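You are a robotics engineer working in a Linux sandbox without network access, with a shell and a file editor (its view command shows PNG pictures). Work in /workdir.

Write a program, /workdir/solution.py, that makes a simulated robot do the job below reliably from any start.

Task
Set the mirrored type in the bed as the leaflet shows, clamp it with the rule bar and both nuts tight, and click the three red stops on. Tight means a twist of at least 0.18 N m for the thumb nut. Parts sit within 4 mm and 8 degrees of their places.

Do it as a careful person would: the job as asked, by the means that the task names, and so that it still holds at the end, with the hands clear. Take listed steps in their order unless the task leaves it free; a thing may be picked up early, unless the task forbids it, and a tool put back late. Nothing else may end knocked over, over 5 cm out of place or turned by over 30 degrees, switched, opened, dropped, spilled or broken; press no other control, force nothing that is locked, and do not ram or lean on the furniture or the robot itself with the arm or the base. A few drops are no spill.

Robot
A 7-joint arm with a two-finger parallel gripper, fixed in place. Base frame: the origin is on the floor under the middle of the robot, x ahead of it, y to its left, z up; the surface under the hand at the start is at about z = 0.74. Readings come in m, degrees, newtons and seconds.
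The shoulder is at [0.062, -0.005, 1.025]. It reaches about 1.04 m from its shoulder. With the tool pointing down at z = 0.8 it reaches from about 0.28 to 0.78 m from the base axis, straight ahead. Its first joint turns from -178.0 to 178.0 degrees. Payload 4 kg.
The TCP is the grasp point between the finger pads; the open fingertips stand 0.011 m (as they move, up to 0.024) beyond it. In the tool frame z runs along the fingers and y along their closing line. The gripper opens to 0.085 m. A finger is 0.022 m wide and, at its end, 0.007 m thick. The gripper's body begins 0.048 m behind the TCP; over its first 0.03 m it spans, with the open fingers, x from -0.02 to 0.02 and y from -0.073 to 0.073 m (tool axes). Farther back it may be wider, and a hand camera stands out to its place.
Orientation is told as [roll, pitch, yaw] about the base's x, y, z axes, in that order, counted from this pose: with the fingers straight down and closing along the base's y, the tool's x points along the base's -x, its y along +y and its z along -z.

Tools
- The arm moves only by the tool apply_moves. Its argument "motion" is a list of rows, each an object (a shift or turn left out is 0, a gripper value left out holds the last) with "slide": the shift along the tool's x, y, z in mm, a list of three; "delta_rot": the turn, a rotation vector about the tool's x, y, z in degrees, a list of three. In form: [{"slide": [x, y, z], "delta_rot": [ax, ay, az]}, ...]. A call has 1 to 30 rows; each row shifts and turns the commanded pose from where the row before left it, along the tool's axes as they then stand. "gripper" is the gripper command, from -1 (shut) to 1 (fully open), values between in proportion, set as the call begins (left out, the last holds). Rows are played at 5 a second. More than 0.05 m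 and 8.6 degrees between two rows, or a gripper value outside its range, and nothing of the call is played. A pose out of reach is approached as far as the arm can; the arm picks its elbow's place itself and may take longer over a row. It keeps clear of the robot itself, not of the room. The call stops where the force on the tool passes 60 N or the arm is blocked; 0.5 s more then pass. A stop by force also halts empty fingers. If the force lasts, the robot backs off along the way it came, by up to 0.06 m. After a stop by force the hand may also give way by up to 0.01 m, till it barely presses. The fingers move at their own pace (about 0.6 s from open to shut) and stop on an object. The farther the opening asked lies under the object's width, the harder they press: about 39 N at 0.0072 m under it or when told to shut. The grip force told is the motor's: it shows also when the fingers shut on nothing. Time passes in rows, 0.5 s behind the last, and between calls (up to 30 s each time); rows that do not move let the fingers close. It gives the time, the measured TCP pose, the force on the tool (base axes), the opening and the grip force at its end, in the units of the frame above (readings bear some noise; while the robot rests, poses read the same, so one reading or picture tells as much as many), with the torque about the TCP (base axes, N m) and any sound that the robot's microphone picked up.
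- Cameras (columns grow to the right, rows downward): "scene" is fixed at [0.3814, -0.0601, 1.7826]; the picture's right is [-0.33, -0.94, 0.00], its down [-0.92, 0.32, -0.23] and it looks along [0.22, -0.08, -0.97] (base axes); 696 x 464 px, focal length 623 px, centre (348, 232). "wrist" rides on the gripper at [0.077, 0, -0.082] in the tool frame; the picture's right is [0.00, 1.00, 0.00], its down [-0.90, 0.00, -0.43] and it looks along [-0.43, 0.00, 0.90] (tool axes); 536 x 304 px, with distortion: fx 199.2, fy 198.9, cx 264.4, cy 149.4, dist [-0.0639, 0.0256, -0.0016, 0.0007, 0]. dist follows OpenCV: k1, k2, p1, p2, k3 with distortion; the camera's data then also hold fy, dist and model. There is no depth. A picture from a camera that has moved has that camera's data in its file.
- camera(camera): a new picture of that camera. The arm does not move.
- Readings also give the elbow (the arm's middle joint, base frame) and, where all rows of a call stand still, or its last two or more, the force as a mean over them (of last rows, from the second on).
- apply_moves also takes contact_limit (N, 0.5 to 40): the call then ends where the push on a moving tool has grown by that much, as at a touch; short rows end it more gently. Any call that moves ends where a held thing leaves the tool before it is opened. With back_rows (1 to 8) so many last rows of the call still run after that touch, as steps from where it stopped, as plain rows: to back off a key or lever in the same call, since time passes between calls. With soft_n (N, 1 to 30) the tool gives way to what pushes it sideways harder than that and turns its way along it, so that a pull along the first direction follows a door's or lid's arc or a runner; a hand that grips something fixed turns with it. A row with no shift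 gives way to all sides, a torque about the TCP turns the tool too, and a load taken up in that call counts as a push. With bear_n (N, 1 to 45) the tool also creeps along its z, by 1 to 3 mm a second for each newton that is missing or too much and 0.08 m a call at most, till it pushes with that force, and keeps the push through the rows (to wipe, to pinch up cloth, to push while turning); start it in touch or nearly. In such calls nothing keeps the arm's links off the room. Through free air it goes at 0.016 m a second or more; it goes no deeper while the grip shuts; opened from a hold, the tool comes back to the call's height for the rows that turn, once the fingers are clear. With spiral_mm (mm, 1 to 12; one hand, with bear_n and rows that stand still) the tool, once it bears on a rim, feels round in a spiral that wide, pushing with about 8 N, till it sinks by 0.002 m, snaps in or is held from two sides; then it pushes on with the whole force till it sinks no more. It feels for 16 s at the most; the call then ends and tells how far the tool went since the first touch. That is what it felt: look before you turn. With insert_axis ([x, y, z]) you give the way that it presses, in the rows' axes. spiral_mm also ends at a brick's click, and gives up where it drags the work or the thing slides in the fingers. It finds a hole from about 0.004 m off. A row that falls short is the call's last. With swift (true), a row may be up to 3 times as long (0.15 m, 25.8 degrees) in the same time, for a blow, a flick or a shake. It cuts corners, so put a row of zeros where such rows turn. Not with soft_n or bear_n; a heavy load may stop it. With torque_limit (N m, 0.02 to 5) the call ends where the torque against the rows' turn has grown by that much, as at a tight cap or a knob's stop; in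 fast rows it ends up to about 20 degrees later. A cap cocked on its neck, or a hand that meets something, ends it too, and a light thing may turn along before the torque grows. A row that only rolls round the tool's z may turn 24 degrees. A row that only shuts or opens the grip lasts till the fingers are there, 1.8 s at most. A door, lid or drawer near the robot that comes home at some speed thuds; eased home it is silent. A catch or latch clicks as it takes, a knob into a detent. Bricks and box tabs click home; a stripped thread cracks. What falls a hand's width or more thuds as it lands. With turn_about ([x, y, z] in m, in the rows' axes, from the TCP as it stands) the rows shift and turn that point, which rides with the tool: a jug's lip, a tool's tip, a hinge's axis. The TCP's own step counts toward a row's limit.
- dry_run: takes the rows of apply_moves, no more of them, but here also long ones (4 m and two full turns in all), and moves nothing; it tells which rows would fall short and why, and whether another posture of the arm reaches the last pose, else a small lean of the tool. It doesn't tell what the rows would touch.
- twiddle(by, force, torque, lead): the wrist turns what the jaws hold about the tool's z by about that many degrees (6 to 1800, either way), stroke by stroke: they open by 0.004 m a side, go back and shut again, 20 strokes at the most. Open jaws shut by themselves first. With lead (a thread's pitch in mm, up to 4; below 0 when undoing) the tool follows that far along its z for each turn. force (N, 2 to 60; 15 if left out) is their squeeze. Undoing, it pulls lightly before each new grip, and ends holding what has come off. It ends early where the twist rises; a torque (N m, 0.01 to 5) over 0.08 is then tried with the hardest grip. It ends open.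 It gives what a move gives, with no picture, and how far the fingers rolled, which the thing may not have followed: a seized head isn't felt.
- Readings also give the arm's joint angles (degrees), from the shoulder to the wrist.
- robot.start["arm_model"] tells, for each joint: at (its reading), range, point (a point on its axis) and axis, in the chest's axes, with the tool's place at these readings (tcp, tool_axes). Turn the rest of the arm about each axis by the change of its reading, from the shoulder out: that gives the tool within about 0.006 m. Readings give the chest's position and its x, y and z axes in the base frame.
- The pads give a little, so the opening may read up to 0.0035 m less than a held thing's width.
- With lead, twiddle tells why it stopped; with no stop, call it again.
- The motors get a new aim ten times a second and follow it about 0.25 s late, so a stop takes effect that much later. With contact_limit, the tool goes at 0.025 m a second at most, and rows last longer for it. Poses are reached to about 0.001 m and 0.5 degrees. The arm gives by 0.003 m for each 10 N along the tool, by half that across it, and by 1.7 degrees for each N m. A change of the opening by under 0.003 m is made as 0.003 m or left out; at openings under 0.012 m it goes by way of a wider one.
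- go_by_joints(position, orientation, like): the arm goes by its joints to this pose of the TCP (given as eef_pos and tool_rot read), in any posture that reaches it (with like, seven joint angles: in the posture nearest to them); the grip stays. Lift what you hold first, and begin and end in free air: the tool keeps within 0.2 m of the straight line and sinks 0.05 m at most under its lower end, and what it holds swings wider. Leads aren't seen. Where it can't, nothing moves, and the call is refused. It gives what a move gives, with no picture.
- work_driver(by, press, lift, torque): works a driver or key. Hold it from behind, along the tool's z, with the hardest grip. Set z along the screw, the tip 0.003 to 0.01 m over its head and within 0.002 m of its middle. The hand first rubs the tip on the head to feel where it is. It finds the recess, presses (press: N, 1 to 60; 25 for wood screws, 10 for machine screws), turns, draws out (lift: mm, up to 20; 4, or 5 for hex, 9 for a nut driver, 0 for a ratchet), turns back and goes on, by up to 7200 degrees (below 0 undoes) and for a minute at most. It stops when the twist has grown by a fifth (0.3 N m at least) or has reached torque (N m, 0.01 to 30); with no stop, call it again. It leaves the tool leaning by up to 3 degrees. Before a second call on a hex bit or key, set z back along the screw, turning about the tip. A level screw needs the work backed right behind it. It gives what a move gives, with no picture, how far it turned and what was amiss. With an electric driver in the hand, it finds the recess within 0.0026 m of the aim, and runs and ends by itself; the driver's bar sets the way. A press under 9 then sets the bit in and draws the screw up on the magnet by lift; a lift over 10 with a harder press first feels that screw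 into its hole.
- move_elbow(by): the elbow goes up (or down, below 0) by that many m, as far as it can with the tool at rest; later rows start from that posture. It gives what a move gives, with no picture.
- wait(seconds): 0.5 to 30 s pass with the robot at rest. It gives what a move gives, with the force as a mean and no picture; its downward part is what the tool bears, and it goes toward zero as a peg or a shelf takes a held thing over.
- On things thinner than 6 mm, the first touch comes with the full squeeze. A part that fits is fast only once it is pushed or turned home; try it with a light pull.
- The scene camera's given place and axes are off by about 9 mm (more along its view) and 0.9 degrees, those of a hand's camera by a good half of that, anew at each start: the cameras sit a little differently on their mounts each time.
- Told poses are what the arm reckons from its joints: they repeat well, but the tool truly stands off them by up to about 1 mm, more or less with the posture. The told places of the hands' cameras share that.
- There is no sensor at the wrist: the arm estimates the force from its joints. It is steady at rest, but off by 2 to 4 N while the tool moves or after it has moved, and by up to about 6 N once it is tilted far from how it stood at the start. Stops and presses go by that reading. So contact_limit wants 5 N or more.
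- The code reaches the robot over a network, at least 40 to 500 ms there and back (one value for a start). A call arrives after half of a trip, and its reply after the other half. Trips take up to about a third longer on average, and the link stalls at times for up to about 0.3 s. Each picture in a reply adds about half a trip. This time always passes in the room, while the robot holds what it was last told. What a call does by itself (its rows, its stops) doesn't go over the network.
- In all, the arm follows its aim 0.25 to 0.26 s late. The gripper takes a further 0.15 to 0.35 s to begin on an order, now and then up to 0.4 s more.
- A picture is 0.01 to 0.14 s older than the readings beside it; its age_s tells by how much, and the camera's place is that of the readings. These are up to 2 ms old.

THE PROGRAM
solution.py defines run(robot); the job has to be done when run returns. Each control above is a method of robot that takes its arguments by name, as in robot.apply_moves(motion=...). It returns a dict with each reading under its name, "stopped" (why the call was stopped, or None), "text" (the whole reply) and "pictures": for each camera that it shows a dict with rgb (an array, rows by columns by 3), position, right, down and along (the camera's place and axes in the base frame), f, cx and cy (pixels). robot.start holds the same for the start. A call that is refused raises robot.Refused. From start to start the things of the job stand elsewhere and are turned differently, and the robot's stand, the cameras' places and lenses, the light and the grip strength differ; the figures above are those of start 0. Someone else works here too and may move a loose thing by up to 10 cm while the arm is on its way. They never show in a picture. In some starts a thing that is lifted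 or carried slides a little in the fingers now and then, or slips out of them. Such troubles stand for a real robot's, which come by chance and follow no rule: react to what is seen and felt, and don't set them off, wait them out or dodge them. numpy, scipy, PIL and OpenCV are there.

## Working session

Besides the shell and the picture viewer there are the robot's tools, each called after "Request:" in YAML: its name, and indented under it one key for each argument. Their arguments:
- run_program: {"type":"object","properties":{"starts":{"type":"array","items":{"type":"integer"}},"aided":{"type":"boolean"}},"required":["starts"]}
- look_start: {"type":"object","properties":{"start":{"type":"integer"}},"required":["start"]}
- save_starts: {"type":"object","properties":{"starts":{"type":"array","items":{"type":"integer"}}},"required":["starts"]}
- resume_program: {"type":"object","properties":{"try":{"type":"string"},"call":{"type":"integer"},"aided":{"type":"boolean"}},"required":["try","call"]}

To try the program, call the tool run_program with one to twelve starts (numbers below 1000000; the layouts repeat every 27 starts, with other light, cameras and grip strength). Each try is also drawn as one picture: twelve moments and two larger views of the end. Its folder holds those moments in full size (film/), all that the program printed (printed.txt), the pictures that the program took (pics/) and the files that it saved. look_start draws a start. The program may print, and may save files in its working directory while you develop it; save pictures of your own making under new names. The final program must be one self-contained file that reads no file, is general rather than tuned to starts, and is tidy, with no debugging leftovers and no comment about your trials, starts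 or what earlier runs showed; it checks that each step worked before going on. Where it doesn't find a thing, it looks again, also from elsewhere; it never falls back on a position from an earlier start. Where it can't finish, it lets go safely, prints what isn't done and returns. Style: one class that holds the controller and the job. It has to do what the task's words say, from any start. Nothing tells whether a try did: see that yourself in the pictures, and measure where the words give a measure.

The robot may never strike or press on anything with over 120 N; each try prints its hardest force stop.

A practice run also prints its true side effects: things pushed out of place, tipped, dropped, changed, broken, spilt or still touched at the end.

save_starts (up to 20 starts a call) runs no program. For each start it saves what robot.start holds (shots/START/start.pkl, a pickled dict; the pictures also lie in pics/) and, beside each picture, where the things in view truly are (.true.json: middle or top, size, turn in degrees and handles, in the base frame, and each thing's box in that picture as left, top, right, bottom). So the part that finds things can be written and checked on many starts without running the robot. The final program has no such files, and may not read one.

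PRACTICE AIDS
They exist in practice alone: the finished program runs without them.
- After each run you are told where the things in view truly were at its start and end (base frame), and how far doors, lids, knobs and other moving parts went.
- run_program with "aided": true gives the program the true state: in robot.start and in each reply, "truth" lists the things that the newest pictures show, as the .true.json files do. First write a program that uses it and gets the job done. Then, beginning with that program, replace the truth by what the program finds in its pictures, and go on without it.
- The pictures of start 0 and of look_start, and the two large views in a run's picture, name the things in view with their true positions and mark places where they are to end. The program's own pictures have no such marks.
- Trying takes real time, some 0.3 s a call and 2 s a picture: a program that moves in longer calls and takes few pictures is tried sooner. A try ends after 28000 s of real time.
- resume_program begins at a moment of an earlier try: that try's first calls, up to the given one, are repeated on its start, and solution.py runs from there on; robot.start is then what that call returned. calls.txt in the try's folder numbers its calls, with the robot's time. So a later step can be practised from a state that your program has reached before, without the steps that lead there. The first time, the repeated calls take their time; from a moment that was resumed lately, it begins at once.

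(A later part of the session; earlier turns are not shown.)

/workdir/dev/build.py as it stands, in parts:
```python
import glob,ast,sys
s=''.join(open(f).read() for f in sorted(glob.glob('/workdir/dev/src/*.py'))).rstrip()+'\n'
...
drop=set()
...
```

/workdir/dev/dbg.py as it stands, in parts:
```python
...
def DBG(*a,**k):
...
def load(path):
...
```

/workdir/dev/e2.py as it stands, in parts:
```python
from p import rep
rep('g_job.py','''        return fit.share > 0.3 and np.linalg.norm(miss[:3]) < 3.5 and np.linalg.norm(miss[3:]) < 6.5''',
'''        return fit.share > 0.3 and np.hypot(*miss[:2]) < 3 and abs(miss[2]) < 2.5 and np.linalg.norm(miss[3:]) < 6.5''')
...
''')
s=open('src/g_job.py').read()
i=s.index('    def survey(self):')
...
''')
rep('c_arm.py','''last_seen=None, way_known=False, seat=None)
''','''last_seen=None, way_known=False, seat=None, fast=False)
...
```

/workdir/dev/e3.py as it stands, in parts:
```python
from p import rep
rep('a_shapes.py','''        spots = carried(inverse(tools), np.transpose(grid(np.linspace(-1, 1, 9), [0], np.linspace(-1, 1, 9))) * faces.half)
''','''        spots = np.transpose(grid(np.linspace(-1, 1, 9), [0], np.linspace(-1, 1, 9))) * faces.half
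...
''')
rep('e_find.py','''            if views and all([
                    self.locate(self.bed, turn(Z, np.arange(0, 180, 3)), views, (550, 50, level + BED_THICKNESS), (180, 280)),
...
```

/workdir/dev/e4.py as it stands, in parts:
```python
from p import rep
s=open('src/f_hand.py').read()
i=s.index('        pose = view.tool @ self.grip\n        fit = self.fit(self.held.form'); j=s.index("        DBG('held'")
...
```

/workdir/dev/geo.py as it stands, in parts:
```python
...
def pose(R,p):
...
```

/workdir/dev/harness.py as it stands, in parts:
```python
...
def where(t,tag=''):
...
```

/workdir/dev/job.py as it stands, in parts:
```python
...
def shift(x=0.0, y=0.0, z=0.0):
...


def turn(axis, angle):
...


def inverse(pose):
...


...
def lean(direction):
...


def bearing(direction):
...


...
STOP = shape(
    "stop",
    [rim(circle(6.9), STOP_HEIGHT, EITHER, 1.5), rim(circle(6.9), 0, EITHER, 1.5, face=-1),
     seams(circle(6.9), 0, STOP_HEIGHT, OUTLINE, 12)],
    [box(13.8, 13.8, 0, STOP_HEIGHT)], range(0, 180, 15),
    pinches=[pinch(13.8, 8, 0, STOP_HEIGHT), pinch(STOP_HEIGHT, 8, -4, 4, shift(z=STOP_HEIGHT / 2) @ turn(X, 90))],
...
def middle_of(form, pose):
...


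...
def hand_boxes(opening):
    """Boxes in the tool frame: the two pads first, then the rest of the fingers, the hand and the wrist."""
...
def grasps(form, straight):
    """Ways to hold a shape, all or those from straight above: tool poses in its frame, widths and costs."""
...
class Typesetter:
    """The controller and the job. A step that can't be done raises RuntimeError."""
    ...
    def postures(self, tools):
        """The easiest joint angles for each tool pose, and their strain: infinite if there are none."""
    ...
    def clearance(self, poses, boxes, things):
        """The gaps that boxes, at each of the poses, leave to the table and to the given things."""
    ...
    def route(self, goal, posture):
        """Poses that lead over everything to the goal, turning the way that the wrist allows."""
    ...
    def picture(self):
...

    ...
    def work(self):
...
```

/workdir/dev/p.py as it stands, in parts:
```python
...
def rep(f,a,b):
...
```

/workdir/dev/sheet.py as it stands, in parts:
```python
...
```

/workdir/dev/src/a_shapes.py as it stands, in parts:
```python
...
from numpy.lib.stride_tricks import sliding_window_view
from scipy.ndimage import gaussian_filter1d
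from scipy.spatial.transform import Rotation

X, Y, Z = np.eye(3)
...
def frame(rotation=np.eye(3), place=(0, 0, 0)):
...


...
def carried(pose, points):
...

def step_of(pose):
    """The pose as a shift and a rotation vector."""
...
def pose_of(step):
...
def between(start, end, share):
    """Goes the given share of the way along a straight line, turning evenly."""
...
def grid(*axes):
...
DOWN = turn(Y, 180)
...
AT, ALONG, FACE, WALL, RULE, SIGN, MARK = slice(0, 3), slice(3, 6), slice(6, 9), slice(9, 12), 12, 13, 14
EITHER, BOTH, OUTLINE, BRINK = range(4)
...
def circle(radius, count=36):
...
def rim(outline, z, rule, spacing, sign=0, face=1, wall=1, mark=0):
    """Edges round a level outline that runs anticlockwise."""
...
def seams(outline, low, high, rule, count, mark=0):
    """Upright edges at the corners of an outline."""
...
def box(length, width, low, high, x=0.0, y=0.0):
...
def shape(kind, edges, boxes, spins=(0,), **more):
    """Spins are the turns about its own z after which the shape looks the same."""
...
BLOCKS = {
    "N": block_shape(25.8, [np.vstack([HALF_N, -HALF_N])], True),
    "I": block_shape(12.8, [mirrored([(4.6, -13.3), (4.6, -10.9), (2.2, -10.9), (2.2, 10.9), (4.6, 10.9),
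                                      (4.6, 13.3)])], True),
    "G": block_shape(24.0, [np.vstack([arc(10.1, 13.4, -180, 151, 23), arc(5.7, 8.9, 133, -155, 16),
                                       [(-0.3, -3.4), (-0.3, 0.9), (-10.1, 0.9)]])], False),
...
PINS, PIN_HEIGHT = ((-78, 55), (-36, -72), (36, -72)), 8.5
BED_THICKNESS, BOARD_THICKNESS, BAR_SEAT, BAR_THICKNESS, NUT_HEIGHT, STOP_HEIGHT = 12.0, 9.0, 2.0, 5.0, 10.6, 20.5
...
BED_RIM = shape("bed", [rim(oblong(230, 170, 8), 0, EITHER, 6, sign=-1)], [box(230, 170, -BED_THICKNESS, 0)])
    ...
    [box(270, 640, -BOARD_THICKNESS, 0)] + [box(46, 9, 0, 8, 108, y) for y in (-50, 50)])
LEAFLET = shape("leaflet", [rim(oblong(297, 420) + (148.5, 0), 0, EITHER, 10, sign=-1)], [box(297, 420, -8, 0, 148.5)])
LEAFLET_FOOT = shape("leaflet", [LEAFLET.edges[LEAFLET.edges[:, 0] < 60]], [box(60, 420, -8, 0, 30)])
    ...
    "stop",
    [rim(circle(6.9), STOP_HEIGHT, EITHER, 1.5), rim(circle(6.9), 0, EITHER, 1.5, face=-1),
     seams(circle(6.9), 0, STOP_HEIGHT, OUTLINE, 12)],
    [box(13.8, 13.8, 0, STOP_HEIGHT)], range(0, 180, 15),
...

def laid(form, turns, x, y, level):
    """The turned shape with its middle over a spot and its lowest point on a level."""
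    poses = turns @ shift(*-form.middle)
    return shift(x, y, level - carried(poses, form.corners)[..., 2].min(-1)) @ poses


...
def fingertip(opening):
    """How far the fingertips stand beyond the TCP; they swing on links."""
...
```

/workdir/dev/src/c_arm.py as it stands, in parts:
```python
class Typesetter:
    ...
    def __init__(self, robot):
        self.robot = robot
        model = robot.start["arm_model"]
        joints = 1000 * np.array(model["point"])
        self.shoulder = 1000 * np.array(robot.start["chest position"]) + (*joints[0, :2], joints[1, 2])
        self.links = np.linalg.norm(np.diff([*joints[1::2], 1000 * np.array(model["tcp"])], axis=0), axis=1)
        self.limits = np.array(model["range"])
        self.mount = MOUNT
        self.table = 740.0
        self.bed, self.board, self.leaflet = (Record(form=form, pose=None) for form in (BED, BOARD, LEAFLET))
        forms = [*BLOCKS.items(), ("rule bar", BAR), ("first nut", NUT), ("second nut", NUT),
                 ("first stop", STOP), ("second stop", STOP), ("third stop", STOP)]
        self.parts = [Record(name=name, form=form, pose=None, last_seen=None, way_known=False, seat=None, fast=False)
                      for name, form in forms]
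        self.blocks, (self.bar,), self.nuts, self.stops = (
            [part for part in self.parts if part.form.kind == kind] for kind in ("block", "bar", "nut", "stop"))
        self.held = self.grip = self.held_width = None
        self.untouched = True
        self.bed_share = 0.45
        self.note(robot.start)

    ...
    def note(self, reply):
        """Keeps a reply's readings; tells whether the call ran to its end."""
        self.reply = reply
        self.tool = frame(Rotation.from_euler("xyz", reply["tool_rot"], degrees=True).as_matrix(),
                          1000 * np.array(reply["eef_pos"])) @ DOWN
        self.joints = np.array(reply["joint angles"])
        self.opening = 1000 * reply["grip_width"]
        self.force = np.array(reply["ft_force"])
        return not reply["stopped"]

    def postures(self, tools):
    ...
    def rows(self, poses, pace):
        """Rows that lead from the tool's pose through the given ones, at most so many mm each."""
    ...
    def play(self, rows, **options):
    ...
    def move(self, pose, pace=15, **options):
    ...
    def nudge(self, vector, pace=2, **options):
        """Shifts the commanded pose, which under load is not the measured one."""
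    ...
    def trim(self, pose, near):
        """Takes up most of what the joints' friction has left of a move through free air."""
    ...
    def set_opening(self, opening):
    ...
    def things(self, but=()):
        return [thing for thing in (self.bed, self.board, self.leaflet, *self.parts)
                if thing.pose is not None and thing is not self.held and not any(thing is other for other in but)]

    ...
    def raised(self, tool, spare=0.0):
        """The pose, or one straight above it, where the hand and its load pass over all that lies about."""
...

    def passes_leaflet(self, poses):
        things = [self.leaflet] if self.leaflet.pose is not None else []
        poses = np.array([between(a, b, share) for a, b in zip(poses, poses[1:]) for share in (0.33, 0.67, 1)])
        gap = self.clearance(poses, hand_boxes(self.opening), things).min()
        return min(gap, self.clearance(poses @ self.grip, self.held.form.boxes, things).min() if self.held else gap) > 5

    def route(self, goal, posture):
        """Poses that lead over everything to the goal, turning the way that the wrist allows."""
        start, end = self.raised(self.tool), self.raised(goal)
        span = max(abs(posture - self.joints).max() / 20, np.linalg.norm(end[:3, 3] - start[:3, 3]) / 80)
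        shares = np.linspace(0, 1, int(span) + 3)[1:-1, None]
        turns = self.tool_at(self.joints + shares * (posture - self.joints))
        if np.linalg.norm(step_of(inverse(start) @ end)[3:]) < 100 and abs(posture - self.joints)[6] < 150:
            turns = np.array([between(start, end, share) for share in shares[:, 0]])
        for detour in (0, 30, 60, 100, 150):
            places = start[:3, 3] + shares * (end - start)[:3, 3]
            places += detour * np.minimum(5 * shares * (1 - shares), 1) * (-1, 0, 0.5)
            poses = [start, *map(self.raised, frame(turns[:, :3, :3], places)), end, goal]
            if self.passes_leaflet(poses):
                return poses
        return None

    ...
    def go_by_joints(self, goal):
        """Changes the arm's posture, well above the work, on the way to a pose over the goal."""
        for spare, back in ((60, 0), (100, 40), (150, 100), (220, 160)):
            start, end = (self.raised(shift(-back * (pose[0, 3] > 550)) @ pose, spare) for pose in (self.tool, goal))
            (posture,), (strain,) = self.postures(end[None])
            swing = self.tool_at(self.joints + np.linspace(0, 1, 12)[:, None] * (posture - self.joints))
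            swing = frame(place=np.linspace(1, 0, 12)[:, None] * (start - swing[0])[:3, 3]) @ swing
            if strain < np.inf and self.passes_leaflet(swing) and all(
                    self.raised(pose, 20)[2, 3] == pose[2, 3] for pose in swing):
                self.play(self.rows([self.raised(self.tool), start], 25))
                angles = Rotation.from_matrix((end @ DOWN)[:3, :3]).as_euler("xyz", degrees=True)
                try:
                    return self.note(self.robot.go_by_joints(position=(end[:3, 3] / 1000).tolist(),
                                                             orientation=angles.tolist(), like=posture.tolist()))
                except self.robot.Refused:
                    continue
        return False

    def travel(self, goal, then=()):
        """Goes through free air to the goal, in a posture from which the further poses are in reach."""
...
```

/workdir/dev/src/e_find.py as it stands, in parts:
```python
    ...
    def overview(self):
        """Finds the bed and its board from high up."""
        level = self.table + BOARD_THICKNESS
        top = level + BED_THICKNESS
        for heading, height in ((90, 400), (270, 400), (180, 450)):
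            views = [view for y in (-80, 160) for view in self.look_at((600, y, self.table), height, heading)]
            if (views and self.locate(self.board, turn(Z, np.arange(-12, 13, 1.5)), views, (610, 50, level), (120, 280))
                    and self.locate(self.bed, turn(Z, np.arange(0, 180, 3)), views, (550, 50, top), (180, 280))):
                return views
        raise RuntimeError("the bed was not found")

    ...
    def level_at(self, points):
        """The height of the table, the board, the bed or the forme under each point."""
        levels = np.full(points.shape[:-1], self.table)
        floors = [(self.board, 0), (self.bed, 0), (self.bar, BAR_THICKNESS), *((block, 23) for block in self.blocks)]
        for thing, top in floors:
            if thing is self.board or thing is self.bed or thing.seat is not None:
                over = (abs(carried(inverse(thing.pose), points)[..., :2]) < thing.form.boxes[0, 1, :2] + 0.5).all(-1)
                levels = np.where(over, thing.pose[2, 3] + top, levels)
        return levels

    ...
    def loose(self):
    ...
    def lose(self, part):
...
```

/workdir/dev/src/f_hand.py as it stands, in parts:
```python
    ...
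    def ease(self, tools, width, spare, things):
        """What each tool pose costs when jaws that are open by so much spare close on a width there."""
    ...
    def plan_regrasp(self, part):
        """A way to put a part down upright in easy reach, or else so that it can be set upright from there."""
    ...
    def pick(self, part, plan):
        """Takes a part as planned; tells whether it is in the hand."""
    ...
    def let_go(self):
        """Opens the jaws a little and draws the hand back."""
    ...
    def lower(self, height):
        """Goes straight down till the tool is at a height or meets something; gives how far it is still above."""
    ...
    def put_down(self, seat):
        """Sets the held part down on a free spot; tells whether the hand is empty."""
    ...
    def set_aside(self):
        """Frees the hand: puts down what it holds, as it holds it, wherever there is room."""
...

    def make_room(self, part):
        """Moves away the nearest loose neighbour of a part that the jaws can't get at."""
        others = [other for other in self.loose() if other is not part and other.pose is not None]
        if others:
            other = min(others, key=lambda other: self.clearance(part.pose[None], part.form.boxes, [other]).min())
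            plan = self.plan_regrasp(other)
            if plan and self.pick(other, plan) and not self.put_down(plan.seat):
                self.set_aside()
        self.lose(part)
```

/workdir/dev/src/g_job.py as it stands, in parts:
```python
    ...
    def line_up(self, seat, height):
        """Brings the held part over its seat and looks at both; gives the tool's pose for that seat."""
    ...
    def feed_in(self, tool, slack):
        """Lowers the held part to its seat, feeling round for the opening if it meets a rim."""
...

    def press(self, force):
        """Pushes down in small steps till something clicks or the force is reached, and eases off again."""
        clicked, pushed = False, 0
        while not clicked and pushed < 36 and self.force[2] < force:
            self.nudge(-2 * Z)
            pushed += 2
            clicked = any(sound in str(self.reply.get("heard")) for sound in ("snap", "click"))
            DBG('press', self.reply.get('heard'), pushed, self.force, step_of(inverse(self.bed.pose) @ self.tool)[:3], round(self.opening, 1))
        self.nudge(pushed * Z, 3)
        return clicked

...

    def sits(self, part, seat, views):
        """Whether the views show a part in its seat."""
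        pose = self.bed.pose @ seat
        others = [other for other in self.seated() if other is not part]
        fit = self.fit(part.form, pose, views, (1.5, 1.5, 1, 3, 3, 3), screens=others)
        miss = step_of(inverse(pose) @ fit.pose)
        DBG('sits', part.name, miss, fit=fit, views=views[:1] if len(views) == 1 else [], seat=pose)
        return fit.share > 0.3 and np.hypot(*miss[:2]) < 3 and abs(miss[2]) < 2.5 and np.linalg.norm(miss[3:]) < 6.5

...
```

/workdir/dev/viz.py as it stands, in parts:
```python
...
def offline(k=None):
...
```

```bash
cd /workdir/dev; cat > t6.py <<'E'
from viz import *
L=load('../runs/020_start115'); st=[k['state'] for a,k in L if 'state' in k][-1]; t=offline(st); t.opening=30
p=t.stops[2]; p.pose=[k['pose'] for a,k in L if a[0]=='bore'][-1]
p.pose=p.pose@turn(Z,bearing(p.pose[2,:3]))
print(middle_of(STOP,inverse(t.board.pose)@p.pose), p.pose[:3,:3])
things=t.things(but=[p])
for ways in grasps(STOP,False):
    tools=(p.pose@STOP.spins)[:,None]@ways.poses; flat=tools.reshape(-1,4,4); flat=flat[flat[:,2,2]<-.33]
    gap=t.clearance(flat,np.vstack([hand_boxes(ways.width+8),hand_boxes(ways.width)[:2]]),things)
    pads=np.delete(gap,np.s_[4:13],1).min(1); rest=gap[:,4:13].min(1)
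    for k in np.argsort(-np.minimum(pads,rest-2))[:4]: print(ways.width,gap[k].round(1),lean(-flat[k,:3,2]).round(), (inverse(flat[k])@p.pose@shift(z=10.25))[:3,3])
E
python t6.py
```

```text
[-145.28 -262.19   -2.45] [[ 0.    0.94  0.33]
 [ 0.   -0.33  0.94]
 [ 1.    0.   -0.  ]]
13.8 [  1.3  -0.4   5.8   7.2  29.9  43.5  62.2  84.4 105.4 152.1 147.2  86.9 108.7   2.1  -0.8] 15.0 [-8.   -0.   23.19]
13.8 [ -0.4   1.3   7.2   5.8  43.5  29.9  62.2  84.4 105.6 152.1 146.9  86.6 108.5  -0.8   2.1] 15.0 [ 8.    0.   23.19]
13.8 [  0.6  -0.8   5.7   7.1  25.9  33.2  56.6  74.1 113.4 137.2 122.9  61.7  91.    1.4  -1. ] 21.0 [ 8.   -0.   23.19]
13.8 [ -0.8   0.6   7.1   5.7  33.2  25.9  56.6  74.1  88.7 137.2 152.6 100.3 115.8  -1.    1.4] 21.0 [-8.    0.   23.19]
20.5 [  3.9   1.2   9.5   5.5  14.5  14.4  32.8  26.1  13.9  54.3 122.8 107.3  97.9   3.6   1.9] 60.0 [-8.    0.   23.02]
20.5 [  3.9   1.2   9.5   5.5  14.5  14.4  32.8  26.1  13.9  54.3 122.8 107.3  97.9   3.6   1.9] 60.0 [-8.    0.   23.02]
20.5 [  3.9   1.2   9.5   5.5  14.5  14.4  32.8  26.1  13.9  54.3 122.8 107.3  97.9   3.6   1.9] 60.0 [-8.    0.   23.02]
20.5 [  3.9   1.2   9.5   5.5  14.5  14.4  32.8  26.1  13.9  54.3 122.8 107.3  97.9   3.6   1.9] 60.0 [-8.    0.   23.02]
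```

```bash
cd /workdir/dev; cat > e5.py <<'E'
from p import rep
rep('a_shapes.py','''from scipy.ndimage import gaussian_filter1d
''','''from scipy.ndimage import gaussian_filter1d
from scipy.optimize import linprog
''')
rep('a_shapes.py','''    [rim(circle(6.9), STOP_HEIGHT, EITHER, 1.5), rim(circle(6.9), 0, EITHER, 1.5, face=-1),
     seams(circle(6.9), 0, STOP_HEIGHT, OUTLINE, 12)],''','''    [rim(circle(6.7), STOP_HEIGHT, EITHER, 1.5), rim(circle(6.7), 0, EITHER, 1.5, face=-1),
     seams(circle(6.7), 0, STOP_HEIGHT, OUTLINE, 12)],''')
rep('a_shapes.py','''LEAFLET = shape(''','''# The board lies in the middle of the table, and walls stand at the table's right and far edges.
WALLS = shape("walls", [np.empty((0, 15))], [box(4000, 1000, -800, 2000, y=-1115), box(1000, 4000, -800, 2000, 920)])
LEAFLET = shape(''')
rep('c_arm.py','''        forms = [*BLOCKS''','''        self.walls = Record(form=WALLS, pose=shift(590, 230, self.table))  # Taken as near, till the board is found.
        forms = [*BLOCKS''')
rep('c_arm.py','''(self.bed, self.board, self.leaflet, *self.parts)''','''(self.bed, self.board, self.leaflet, self.walls, *self.parts)''')
s=open('src/c_arm.py').read()
i=s.index('    def passes_leaflet'); j=s.index('    def route')
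rep('c_arm.py',s[i:j],'''    def passes(self, poses):
        """Whether a way keeps off the leaflet and the walls, or at least comes no nearer than it begins."""
        things = [thing for thing in (self.leaflet, self.walls) if thing.pose is not None]
        poses = np.array([between(a, b, share) for a, b in zip(poses, poses[1:]) for share in (0, 0.33, 0.67, 1)])
        gap = self.clearance(poses, hand_boxes(self.opening), things).min(1)
        if self.held:
            gap = np.minimum(gap, self.clearance(poses @ self.grip, self.held.form.boxes, things).min(1))
        return gap.min() > min(5, gap[0] - 2)

''')
rep('c_arm.py','''        for detour in (0, 30, 60, 100, 150):
''','''        for detour, way in itertools.product((0, 30, 60, 100, 150), ((-1, 0, 0.5), (0, 1, 0.3))):
''')
rep('c_arm.py',''', 1) * (-1, 0, 0.5)
''',''', 1) * way
''')
rep('c_arm.py','''self.passes_leaflet(poses)''','''self.passes(poses)''')
rep('c_arm.py','''self.passes_leaflet(swing)''','''self.passes(swing)''')
rep('c_arm.py','''            start, end = (self.raised(shift(-back * (pose[0, 3] > 550)) @ pose, spare) for pose in (self.tool, goal))
''','''            start, end = (self.raised(shift(-back * (pose[0, 3] > 550), back * (pose[1, 3] < 0)) @ pose, spare)
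                          for pose in (self.tool, goal))
''')
rep('c_arm.py','''        return not reply["stopped"]
''','''        DBG(arm=(reply['time_s'], self.joints, self.tool, reply['elbow'], self.force, reply['stopped']))
        return not reply["stopped"]
''')
rep('e_find.py','''(180, 280))):
                return views''','''(180, 280))):
                self.walls.pose = shift(*self.board.pose[:3, 3])
                return views''')
s=open('src/e_find.py').read()
rep('e_find.py','''                over = (abs(carried(inverse(thing.pose), points)[..., :2]) < thing.form.boxes[0, 1, :2] + 0.5).all(-1)
                levels = np.where(over, thing.pose[2, 3] + top, levels)
''','''                levels = np.where(over(thing, points), thing.pose[2, 3] + top, levels)
''')
rep('a_shapes.py','''def laid(form''','''def over(thing, points):
    return (abs(carried(inverse(thing.pose), points)[..., :2]) < thing.form.boxes[0, 1, :2] + 0.5).all(-1)


def laid(form''')
s=open('src/f_hand.py').read()
i=s.index('    def make_room')
rep('f_hand.py',s[i:],'''    def plan_shove(self, part):
        """A pose behind a part from which the shut fingertips push it to where it can be taken, and their way."""
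        pose, things, plans = part.pose, self.things(but=[part]), []
        points, middle = carried(pose, part.form.corners), middle_of(part.form, pose)
        heights, sides = grid(np.arange(points[:, 2].min() + 2, points[:, 2].max() - 2.5, 0.5), (90, -90))
        for heading in range(0, 360, 15):
            way = turn(Z, heading)[:3, 0]
            path = frame(place=np.outer((5, 15, 30), way) + 2 * Z) @ pose
            if self.clearance(path, part.form.boxes, things).min() > 0.5:
                behind = middle + (((points - middle) @ way).min() - 11) * way
                tools = shift(*behind[:2], heights + fingertip(0)) @ turn(Z, heading + sides) @ DOWN
                costs = sum(self.ease(frame(place=far * way) @ tools, 0, 0, things) for far in (0, 17, 34))
                costs += 0.3 * (heights - heights[0]) + 0.2 * np.linalg.norm(behind - middle)
                plans.append(Record(cost=costs.min(), tool=tools[costs.argmin()], way=34 * way, end=path[-1]))
        for plan in sorted(plans, key=lambda plan: plan.cost)[:8]:
            part.pose = shift(z=-2) @ plan.end
            onward = plan.cost < np.inf and self.plan_regrasp(part)
            part.pose = pose
            if onward:
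                return plan
        return None

    def make_room(self, part):
        """Pushes a part that the jaws can't get at into the open, or else moves its nearest neighbour away."""
        shove = self.plan_shove(part)
        others = [other for other in self.loose() if other is not part and other.pose is not None]
        DBG('shove', part.name, shove and (round(shove.cost, 1), shove.way.round(), shove.tool[:3, 3].round(1)))
        if shove:
            self.set_opening(0)
            if self.travel(shift(z=30) @ shove.tool, [shove.tool]):
                self.untouched = False
                if self.lower(shove.tool[2, 3] + 0.8) < 1.5:
                    self.nudge(shove.way, 2, contact_limit=9)
                DBG('shoved', self.tool[:3, 3].round(1), self.reply['stopped'])
                self.nudge(30 * Z - 0.1 * shove.way, 8)
            self.set_opening(40)
        elif others:
            other = min(others, key=lambda other: self.clearance(part.pose[None], part.form.boxes, [other]).min())
            plan = self.plan_regrasp(other)
            if plan and self.pick(other, plan) and not self.put_down(plan.seat):
                self.set_aside()
        self.lose(part)

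''')
s=open('src/g_job.py').read()
i=s.index('    def press(self'); j=s.index('    def sits(')
rep('g_job.py',s[i:j],'''    def rocking(self, point):
        """How the bed, where it overhangs the board, tips down to the table when it is pressed at a point."""
        outline = carried(self.bed.pose, BED_RIM.edges[:, AT])
        load = (2 * point + self.bed.pose[:3, 3]) / 3 * (1, 1, 0) + self.board.pose[2, 3] * Z
        levers = np.c_[(outline - load)[:, :2], np.ones(len(outline))]
        rest = linprog(Z, -levers, BOARD_THICKNESS * ~over(self.board, outline), bounds=(None, None))
        along_x, along_y, rise = rest.x if rest.success else np.zeros(3)
        return pose_of(np.r_[load + rise * Z, np.degrees([along_y, -along_x, 0])]) @ frame(place=-load)

    def press(self, tool, force):
        """Pushes on from a pose, following the bed as it tips, till something clicks or the force is reached."""
        tipped = self.rocking(tool[:3, 3]) @ tool
        drop, aim, clicked = max((tool - tipped)[2, 3], 1), self.tool, False
        for pushed in range(round((tool - aim)[2, 3]) + 2, 36, 2):
            share = np.clip(((tool - self.tool)[2, 3] + 1) / drop, 0, 1)
            touch = between(tool, tipped, share)
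            goal = touch @ shift(z=pushed - share * drop)
            self.move(self.tool @ inverse(aim) @ goal, 2)
            aim, clicked = goal, any(sound in str(self.reply.get("heard")) for sound in ("snap", "click"))
            DBG('press', self.reply.get('heard'), pushed, self.force, step_of(inverse(self.bed.pose) @ self.tool)[:3], round(self.opening, 1), round(drop, 1), round(lean(-self.tool[:3, 2]), 1))
            if clicked or self.force[2] > force:
                break
        self.play(self.rows(self.tool @ inverse(aim) @ np.array([touch, tool]), 3) + [{}])
        return clicked

    def click_stop(self, seat):
        """Pushes the stop onto its pin; where it jams in the jaws, the fingertips press it home."""
        tool = self.line_up(seat, 25)
        if tool is None:
            return False
        self.move(shift(z=12) @ tool, 5)
        self.trim(shift(z=12) @ tool, 0.6)
        if not self.feed_in(tool, 3.5):
            return False
        stop = self.held
        stop.fast = self.press(frame(self.tool[:3, :3], (*self.tool[:2, 3], tool[2, 3] + 1)), 22)
        self.let_go()
        for force in (32, 45):
            if not stop.fast and self.sits(stop, seat @ shift(z=1), [self.picture()]):
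                top = self.bed.pose @ seat @ shift(z=STOP_HEIGHT + 1 + fingertip(0))
                tool = frame(place=top[:3, 3]) @ turn(Z, bearing(self.tool[:3, 0]) + 180) @ DOWN
                self.set_opening(0)
                self.move(shift(z=3) @ tool, 5, contact_limit=9)
                stop.fast = self.press(tool, force)
                self.nudge(15 * Z, 8)
                self.set_opening(30)
        return True

''')
E
python e5.py; python build.py dev; cat > t6.py <<'E'
from viz import *
import time,glob
L=load('../runs/020_start115'); st=[k['state'] for a,k in L if 'state' in k][-1]; t=offline(st); t.opening=30; t.walls.pose=t.board.pose
p=t.stops[2]; p.pose=[k['pose'] for a,k in L if a[0]=='bore'][-1]
t0=time.time(); s=t.plan_shove(p); print(time.time()-t0,s and (s.cost,s.way,s.tool[:3,3]-[0,0,t.table+fingertip(0)]),middle_of(STOP,p.pose))
for run in sorted(glob.glob('../runs/018_*')+glob.glob('../runs/020_*')):
    L=load(run); st=[k['state'] for a,k in L if 'state' in k][-1]; t=offline(st); out=[]
    for pin in PINS:
        tool=t.bed.pose@shift(*pin,30); R=t.rocking(tool[:3,3]); out.append('%.1f/%.1f'%(tool[2,3]-(R@tool)[2,3],lean(R[:3,2])))
    if any(o[:3] not in('0.0','-0.') for o in out): print(run[-12:],out)
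E
python t6.py
```

```text
1.4021437168121338 (np.float64(7.55051298057169), array([-32.84,   8.8 ,   0.  ]), array([ 516.04, -241.46,   11.12])) [ 497.88 -236.59  746.54]
/018_start84 ['5.7/5.0', '0.0/0.0', '0.0/0.0']
/018_start87 ['0.0/0.0', '3.8/4.3', '6.0/4.3']
/018_start91 ['5.4/5.9', '0.0/0.0', '0.0/0.0']
/018_start98 ['1.7/3.7', '4.8/3.7', '1.1/3.7']
020_start119 ['5.8/4.4', '0.0/0.0', '0.0/0.0']
020_start121 ['5.1/7.4', '0.0/0.0', '0.0/0.0']
020_start131 ['0.0/0.0', '7.3/6.1', '7.6/7.5']
```

```bash
cd /workdir; cat > solution.py <<'E'
import sys; sys.path.insert(0,'/workdir/dev')
from job import *
def run(robot):
    t=Typesetter(robot); t.set_type=t.clamp=lambda:None; t.all_sit=lambda:True; t.blocks_=t.blocks; t.work()
E
```

```text
(no output)
```

Request:
run_program:
  starts: [142,158,157,145]

```text
start 142: the program ran to its end; ended at 518 s after 269 calls; force stops 0; side effects: none; picture: runs/021_start142/film.png
truly, at the start (base frame, m): type bed middle [0.56, 0.031, 0.764], turned 168.0 degrees; letter n block middle [0.708, 0.242, 0.761], turned -65.0 degrees; letter i block middle [0.59, 0.341, 0.761], turned 44.0 degrees; letter g block middle [0.673, -0.25, 0.761], turned -167.0 degrees; letter h block middle [0.544, 0.285, 0.761], turned -98.0 degrees; letter t block middle [0.699, 0.182, 0.761], turned 101.0 degrees; star block middle [0.822, -0.05, 0.752], turned -76.0 degrees; letter o block middle [0.637, 0.193, 0.761], turned 19.0 degrees; letter w block middle [0.755, 0.321, 0.761], turned 56.0 degrees; letter l block middle [0.542, 0.181, 0.761], turned -178.0 degrees; moon block middle [0.548, 0.353, 0.758], turned 0.0 degrees; brass rule bar middle [0.751, 0.025, 0.766], turned -90.0 degrees; thumb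 nut middle [0.565, -0.131, 0.754], turned 7.0 degrees; thumb nut middle [0.609, -0.118, 0.754], turned -47.0 degrees; lay stop middle [0.497, -0.237, 0.747], turned 162.0 degrees; lay stop middle [0.592, -0.195, 0.756], turned 147.0 degrees
truly, at the end (base frame, m): type bed middle [0.561, 0.031, 0.764], turned 168.0 degrees; letter n block middle [0.708, 0.242, 0.761], turned -65.0 degrees; letter i block middle [0.59, 0.341, 0.761], turned 44.0 degrees; letter g block middle [0.673, -0.25, 0.761], turned -167.0 degrees; letter h block middle [0.544, 0.285, 0.761], turned -98.0 degrees; letter t block middle [0.699, 0.182, 0.761], turned 101.0 degrees; star block middle [0.822, -0.05, 0.752], turned -76.0 degrees; letter o block middle [0.637, 0.193, 0.761], turned 19.0 degrees; letter w block middle [0.755, 0.321, 0.761], turned 56.0 degrees; letter l block middle [0.542, 0.181, 0.761], turned -178.0 degrees; moon block middle [0.548, 0.354, 0.758], turned 0.0 degrees; brass rule bar middle [0.751, 0.025, 0.766], turned -90.0 degrees; thumb nut middle [0.565, -0.131, 0.754], turned 7.0 degrees; thumb nut middle [0.609, -0.118, 0.754], turned -47.0 degrees; lay stop middle [0.541, 0.109, 0.772], turned -7.0 degrees; lay stop middle [0.625, -0.039, 0.772], turned -177.0 degrees
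Not done: N not in place, I not in place, G not in place, H not in place, T not in place, star not in place, O not in place, W not in place, L not in place, moon not in place, rule bar not in place, first nut not in place, second nut not in place, first nut not fast, second nut not fast

start 158: the program ran to its end; ended at 344 s after 197 calls; force stops 0; side effects: none; picture: runs/021_start158/film.png
truly, at the start (base frame, m): type bed middle [0.57, -0.028, 0.764], turned -86.0 degrees; letter n block middle [0.679, 0.255, 0.761], turned 161.0 degrees; letter i block middle [0.717, 0.326, 0.761], turned -11.0 degrees; letter g block middle [0.561, -0.231, 0.761], turned 16.0 degrees; letter h block middle [0.551, 0.219, 0.759], turned -94.0 degrees; letter t block middle [0.676, 0.182, 0.761], turned -147.0 degrees; star block middle [0.897, 0.009, 0.752], turned 0.0 degrees; letter o block middle [0.666, 0.361, 0.757], turned -110.0 degrees; letter w block middle [0.717, 0.064, 0.761], turned 89.0 degrees; letter l block middle [0.598, 0.175, 0.761], turned 106.0 degrees; moon block middle [0.808, 0.247, 0.761], turned -36.0 degrees; brass rule bar middle [0.807, 0.037, 0.766], turned 110.0 degrees; thumb nut middle [0.756, -0.186, 0.754], turned -85.0 degrees; thumb nut middle [0.651, -0.186, 0.754], turned -6.0 degrees; lay stop middle [0.694, 0.013, 0.756], turned 164.0 degrees; lay stop middle [0.669, -0.229, 0.756], turned -141.0 degrees
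truly, at the end (base frame, m): type bed middle [0.57, -0.028, 0.764], turned -86.0 degrees; letter n block middle [0.679, 0.255, 0.761], turned 161.0 degrees; letter i block middle [0.717, 0.326, 0.761], turned -11.0 degrees; letter g block middle [0.561, -0.231, 0.761], turned 16.0 degrees; letter h block middle [0.551, 0.219, 0.759], turned -94.0 degrees; letter t block middle [0.676, 0.182, 0.761], turned -147.0 degrees; star block middle [0.897, 0.009, 0.752], turned 0.0 degrees; letter o block middle [0.666, 0.361, 0.757], turned -110.0 degrees; letter w block middle [0.717, 0.064, 0.761], turned 89.0 degrees; letter l block middle [0.598, 0.175, 0.761], turned 106.0 degrees; moon block middle [0.808, 0.247, 0.761], turned -36.0 degrees; brass rule bar middle [0.807, 0.037, 0.766], turned 110.0 degrees; thumb nut middle [0.756, -0.186, 0.754], turned -85.0 degrees; thumb nut middle [0.651, -0.186, 0.754], turned -6.0 degrees; lay stop middle [0.62, 0.054, 0.772], turned -170.0 degrees; lay stop middle [0.669, -0.229, 0.756], turned -141.0 degrees
Stopped: the second stop could not be taken.
Not done: N not in place, I not in place, G not in place, H not in place, T not in place, star not in place, O not in place, W not in place, L not in place, moon not in place, rule bar not in place, first nut not in place, second nut not in place, second stop not in place, third stop not in place, first nut not fast, second nut not fast, second stop not fast, third stop not fast

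start 157: the program ran to its end; ended at 466 s after 300 calls; force stops 0; side effects: none; picture: runs/021_start157/film.png
truly, at the start (base frame, m): type bed middle [0.553, 0.225, 0.764], turned -90.0 degrees; letter n block middle [0.574, 0.564, 0.757], turned 124.0 degrees; letter i block middle [0.452, 0.44, 0.759], turned 91.0 degrees; letter g block middle [0.614, 0.074, 0.761], turned 101.0 degrees; letter h block middle [0.65, 0.417, 0.761], turned -143.0 degrees; letter t block middle [0.431, 0.381, 0.751], turned -9.0 degrees; star block middle [0.786, 0.445, 0.752], turned 57.0 degrees; letter o block middle [0.502, 0.498, 0.761], turned -151.0 degrees; letter w block middle [0.713, 0.517, 0.761], turned 129.0 degrees; letter l block middle [0.495, 0.574, 0.749], turned -36.0 degrees; moon block middle [0.59, 0.449, 0.761], turned -48.0 degrees; brass rule bar middle [0.701, 0.225, 0.766], turned -90.0 degrees; thumb nut middle [0.556, -0.01, 0.754], turned -94.0 degrees; thumb nut middle [0.537, -0.085, 0.754], turned 157.0 degrees; lay stop middle [0.668, -0.019, 0.756], turned -119.0 degrees; lay stop middle [0.488, -0.065, 0.756], turned 133.0 degrees
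truly, at the end (base frame, m): type bed middle [0.553, 0.226, 0.764], turned -90.0 degrees; letter n block middle [0.575, 0.563, 0.756], turned 123.0 degrees; letter i block middle [0.452, 0.44, 0.759], turned 91.0 degrees; letter g block middle [0.614, 0.074, 0.761], turned 101.0 degrees; letter h block middle [0.65, 0.417, 0.761], turned -143.0 degrees; letter t block middle [0.431, 0.381, 0.751], turned -9.0 degrees; star block middle [0.786, 0.445, 0.752], turned 57.0 degrees; letter o block middle [0.502, 0.498, 0.761], turned -151.0 degrees; letter w block middle [0.713, 0.517, 0.761], turned 129.0 degrees; letter l block middle [0.418, 0.621, 0.749], turned -46.0 degrees; moon block middle [0.59, 0.449, 0.761], turned -48.0 degrees; brass rule bar middle [0.701, 0.225, 0.766], turned -90.0 degrees; lay stop middle [0.481, 0.262, 0.772], turned -5.0 degrees; lay stop middle [0.608, 0.303, 0.772], turned -87.0 degrees; lay stop middle [0.481, 0.19, 0.772], turned -65.0 degrees; grey work board middle [0.593, 0.225, 0.748], turned -90.0 degrees
Not done: N not in place, I not in place, G not in place, H not in place, T not in place, star not in place, O not in place, W not in place, L not in place, moon not in place, rule bar not in place, first nut not in place, second nut not in place, first nut not fast, second nut not fast

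start 145: the program ran to its end; ended at 417 s after 283 calls; force stops 0; side effects: none; picture: runs/021_start145/film.png
truly, at the start (base frame, m): type bed middle [0.534, -0.048, 0.764], turned 1.0 degrees; letter n block middle [0.655, 0.231, 0.761], turned 13.0 degrees; letter i block middle [0.603, 0.315, 0.752], turned -104.0 degrees; letter g block middle [0.585, -0.323, 0.761], turned -35.0 degrees; letter h block middle [0.478, 0.185, 0.752], turned 167.0 degrees; letter t block middle [0.515, 0.097, 0.761], turned 141.0 degrees; star block middle [0.759, 0.152, 0.761], turned -156.0 degrees; letter o block middle [0.663, 0.312, 0.752], turned -99.0 degrees; letter w block middle [0.785, 0.233, 0.759], turned -93.0 degrees; letter l block middle [0.699, 0.252, 0.761], turned 8.0 degrees; moon block middle [0.537, 0.324, 0.747], turned -41.0 degrees; brass rule bar middle [0.775, 0.005, 0.764], turned -111.0 degrees; thumb nut middle [0.677, -0.32, 0.754], turned 58.0 degrees; thumb nut middle [0.634, -0.169, 0.754], turned -92.0 degrees; lay stop middle [0.497, -0.203, 0.747], turned -162.0 degrees; lay stop middle [0.624, -0.211, 0.756], turned -51.0 degrees
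truly, at the end (base frame, m): type bed middle [0.534, -0.048, 0.764], turned 1.0 degrees; letter n block middle [0.655, 0.231, 0.761], turned 13.0 degrees; letter i block middle [0.603, 0.315, 0.752], turned -104.0 degrees; letter g block middle [0.585, -0.323, 0.761], turned -35.0 degrees; letter h block middle [0.478, 0.185, 0.752], turned 167.0 degrees; letter t block middle [0.515, 0.097, 0.761], turned 141.0 degrees; star block middle [0.759, 0.152, 0.761], turned -156.0 degrees; letter o block middle [0.663, 0.312, 0.752], turned -99.0 degrees; letter w block middle [0.785, 0.234, 0.759], turned -92.0 degrees; letter l block middle [0.699, 0.252, 0.761], turned 8.0 degrees; moon block middle [0.537, 0.324, 0.747], turned -41.0 degrees; brass rule bar middle [0.776, 0.005, 0.764], turned -111.0 degrees; thumb nut middle [0.677, -0.32, 0.754], turned 58.0 degrees; thumb nut middle [0.634, -0.169, 0.754], turned -92.0 degrees; lay stop middle [0.572, -0.119, 0.772], turned -147.0 degrees; lay stop middle [0.5, -0.121, 0.772], turned -115.0 degrees
Not done: N not in place, I not in place, G not in place, H not in place, T not in place, star not in place, O not in place, W not in place, L not in place, moon not in place, rule bar not in place, first nut not in place, second nut not in place, first nut not fast, second nut not fast
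```

```bash
cd /workdir/runs; C() { sed 's/np.float[0-9]*//g; s/array//' | cut -c1-125; }; echo 142; sed -n '/DONE second stop/,$p' 021_start142/dbg.txt | grep -v '^peak\|^press None\|^closed\|^bed\|^put' | C; echo 158; sed -n '/^survey/,$p' 021_start158/dbg.txt | grep -v '^peak\|^press None\|^closed\|^bed\|^put' | C | head -40; echo 145;  grep '^press\|DONE' 021_start145/dbg.txt | C; echo 157; grep -h '^peak.* L \[' 021_start157/dbg.txt | C
```

```text
142
DONE second stop 362.5
bore -0.10120833 0.6632562 stop [ 497.7 -236.8  747.1] y90 t89 p6.6 s0.79 m0.00 n130
regrasp third stop None
shove third stop ((7.0), ([-33.,   9.,   0.]), array([ 515.6, -241.5,  775.5]))
shoved [ 483.4 -232.6  777.4] None
seek third stop [ 497.72 -236.76  739.43]
bore 0.67136014 -0.044504046 stop [ 484.8 -232.9  746.7] y-20 t90 p7.1 s0.83 m0.00 n130
regrasp third stop ((5.7), 13.8, (30.0), ([ 538., -259.,  748.]), (0.0))
hover third stop [-0.21 -0.3   0.03 -0.34 -0.15  0.02] 0 stop [ 484.5 -232.8  746.5] y-39 t90 p5.3 s0.83 m0.00 n65
held [ 0.31  0.17 -1.45  0.72 -2.25  0.04] stop [ 538.  -259.3  787.2] y180 t2 p4.3 s0.72 m0.00 n64
hover third stop [ 0.51 -0.71  0.92 -0.13  0.09 -0.45] 0 stop [ 537.1 -258.7  759.6] y180 t0 p4.1 s0.69 m0.00 n66
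held [ 0.73  0.02  0.08 -0.04  2.14 -0.  ] stop [538.8 109.7 795.7] y168 t2 p4.4 s0.72 m0.00 n65
lowered 1.0 [ 0.14  0.28 -0.97  0.24  0.04 -0.16] [0. 2. 0.]
press snap 10 [-4.   0.9 16. ] [ 34.08 -71.77  29.11] 14.0 1 2.1
sits third stop [-0.76 -0.28  0.15 -0.14  1.01 -0.4 ] stop [540.8 109.7 771. ] y167 t1 p5.1 s0.80 m0.00 n65
DONE third stop 514.9
158
survey 112.1
bore 0.06553322 0.6153071 stop [693.3  12.7 755.8] y-111 t89 p5.8 s0.72 m0.00 n130
regrasp first stop ((4.0), 13.8, (31.0), ([511., 340., 740.]), (0.0))
hover first stop [-0.26 -0.33 -0.21 -1.56 -0.48 -0.03] 0 stop [693.2  12.5 755.4] y77 t92 p4.9 s0.80 m0.00 n61
held [ 0.72  0.19 -1.52  1.25 -1.14  0.28] stop [511.2 341.1 778.1] y-160 t2 p3.4 s0.61 m0.00 n65
hover first stop [ 0.43 -1.06  0.62  0.24  0.84 -0.11] 0 stop [511.7 340.4 750.5] y-160 t1 p4.7 s0.76 m0.00 n65
held [-0.11 -0.08 -0.24 -0.03 -1.29  0.  ] stop [617.   55.2 795. ] y4 t1 p4.1 s0.69 m0.00 n65
lowered 1.0 [ 0.51  0.21 -1.06  0.17 -0.18  0.26] [-1.  -2.9  0.4]
press snap 10 [-5.6 -3.4 12.3] [-77.62  57.25  29.36] 13.9 1 1.4
sits first stop [ 0.74 -0.06 -0.11  0.36  0.08 -0.03] stop [619.1  54.2 770.8] y4 t0 p5.0 s0.79 m0.00 n65
DONE first stop 230.1
bore 0.033512354 0.5826704 stop [ 636.1 -324.   746.1] y126 t87 p4.8 s0.64 m0.00 n130
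regrasp second stop ((1.2), 13.8, (3.0), ([ 502., -341.,  747.]), (90.0))
hover second stop [-0.32 -0.24  0.43 -1.6   0.91  0.18] 0 stop [ 636.5 -323.9  745.9] y13 t92 p4.7 s0.75 m0.00 n65
held [-0.55  0.36 -0.11  0.74  3.23 -0.37] stop [ 496.4 -349.2  777.2] y54 t86 p4.9 s0.78 m0.00 n65
regrasp second stop ((4.0), 13.8, (30.0), ([ 496., -350.,  740.]), (0.0))
no way
regrasp second stop ((4.0), 13.8, (30.0), ([ 496., -350.,  740.]), (0.0))
no way
regrasp second stop ((4.0), 13.8, (30.0), ([ 496., -350.,  740.]), (0.0))
no way
regrasp second stop ((4.0), 13.8, (30.0), ([ 496., -350.,  740.]), (0.0))
no way
regrasp second stop ((4.0), 13.8, (30.0), ([ 496., -350.,  740.]), (0.0))
no way
regrasp second stop ((4.0), 13.8, (30.0), ([ 496., -350.,  740.]), (0.0))
no way
regrasp second stop ((4.0), 13.8, (30.0), ([ 496., -350.,  740.]), (0.0))
no way
regrasp second stop ((4.0), 13.8, (30.0), ([ 496., -350.,  740.]), (0.0))
no way
regrasp second stop ((4.0), 13.8, (30.0), ([ 496., -350.,  740.]), (0.0))
no way
regrasp second stop ((4.0), 13.8, (30.0), ([ 496., -350.,  740.]), (0.0))
no way
145
press None 3 [0.2 0.1 5.8] [-78.78  55.33  29.81] 13.6 5.6 1.8
press None 5 [-1.1  1.4  6.4] [-79.78  55.25  27.61] 13.6 5.6 2.5
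press None 7 [-0.9 -0.5  5.2] [-81.28  55.37  25.31] 13.6 5.6 4.8
press None 9 [-1.  -0.4  8.8] [-81.58  55.37  25.11] 13.6 5.6 5.5
press None 11 [-2.1 -0.4 13.6] [-81.58  55.37  24.91] 13.6 5.6 5.6
press snap 13 [-2.5  0.2 14.6] [-81.98  55.08  24.01] 13.6 5.6 5.6
DONE first stop 255.3
press None 2 [-0.7  2.1 11.3] [-37.6  -72.43  29.55] 13.6 1.4 3.3
press None 4 [-1.   1.7 11.9] [-38.3  -72.32  29.65] 13.6 1.4 4.9
press None 6 [-2.3  0.8 16. ] [-38.2  -72.32  29.35] 13.6 1.4 4.8
press None 8 [-4.   1.9 20. ] [-38.4  -72.42  29.35] 13.6 1.4 5.3
press snap 10 [-5.1  1.9 22.8] [-37.5  -72.33  28.05] 13.6 1.4 5.4
DONE second stop 324.9
press None 2 [-2.3 -1.   5.5] [ 37.05 -72.    31.09] 13.6 1 0.5
press None 4 [-3.3 -0.8  8.9] [ 37.15 -71.91  30.99] 13.6 1 0.5
press None 6 [-4.6 -0.7 12.6] [ 37.15 -71.91  30.89] 13.6 1 0.5
press None 8 [-5.8 -0.5 16. ] [ 37.25 -71.91  30.79] 13.6 1 0.4
press snap 10 [-6.4  0.1 18.2] [ 36.75 -72.    29.99] 13.6 1 0.4
DONE third stop 415.9
157
peak [512. 580. 756.] 0.254 L [495.8 573.2 748.5] y-61 t91 p10.0 s0.73 m0.79 n417 h[0.18 0.54] | L [495.8 573.2 748.5] y-61 t
```

```bash
cd /workdir/dev; tail -12 ../runs/021_start158/calls.txt; cat > t7.py <<'E'
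from viz import *
L=load('../runs/021_start158'); st=[k['state'] for a,k in L if 'state' in k][-1]; t=offline(st); t.walls.pose=shift(*t.board.pose[:3,3])
A=[k['arm'] for a,k in L if 'arm' in k]
for x in A[-5:]: print(x[0],x[1],x[2][:3,3],x[2][:3,2],x[5])
_,t.joints,t.tool,*_=A[-3]; t.opening=28
p=t.stops[1]; H=[k for a,k in L if a and a[0]=='held'][-1]; p.pose=laid(STOP,frame(H['pose'][:3,:3])[None],496,-350,t.table)[0]
ax=p.pose[:3,2]*(1,1,0); p.pose=laid(STOP,(turn(Z,bearing(ax))@turn(Y,90))[None],496,-350,t.table)[0]
pl=t.plan_regrasp(p); goal=pl.tool@shift(z=-45); print(pl.cost,goal[:3,3],goal[:3,2],t.postures(goal[None]))
for b in (0,25,45): print(b,t.clearance((pl.tool@shift(z=-b))[None],hand_boxes(28),[t.walls]).min())
print(t.route(goal,t.postures(goal[None])[0][0]) is not None, t.board.pose[:3,3])
E
python t7.py
```

```text
186 326.6 s apply_moves
187 327.9 s go_by_joints
188 329.8 s apply_moves
189 331.2 s apply_moves
190 332.7 s go_by_joints
191 334.6 s apply_moves
192 336.1 s apply_moves
193 337.4 s go_by_joints
194 339.4 s apply_moves
195 340.8 s apply_moves
196 342.2 s go_by_joints
197 343.4 s apply_moves
337.4 [-53.3  45.4   2.3  69.2 -28.9  80.7 -56.1] [ 478.6 -341.5  921.5] [ 0.25  0.43 -0.87] None
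339.4 [-53.2  45.3   2.3  69.3 -28.9  80.6 -56.1] [ 478.5 -341.2  921.7] [ 0.25  0.43 -0.87] None
340.8 [-51.8  41.2   0.3  77.7 -28.7  75.3 -56.8] [ 478.5 -300.7  921.3] [ 0.25  0.43 -0.87] None
342.2 [-53.8  45.4   1.2  69.1 -28.2  80.5 -56.6] [ 478.4 -341.6  921.5] [ 0.25  0.43 -0.87] None
343.4 [-53.8  45.3   1.2  69.3 -28.2  80.4 -56.6] [ 478.6 -341.2  921.9] [ 0.25  0.43 -0.87] None
4.052764516611609 [ 478.67 -381.09  808.3 ] [ 0.24  0.44 -0.87] (array([[-56.38,  57.92,   0.  ,  65.2 , -27.6 ,  73.65, -50.89]]), array([0.08]))
0 3.642723277627738
25 6.168628444241193
45 -2.5667434000418154
False [691.39  25.17 748.64]
```

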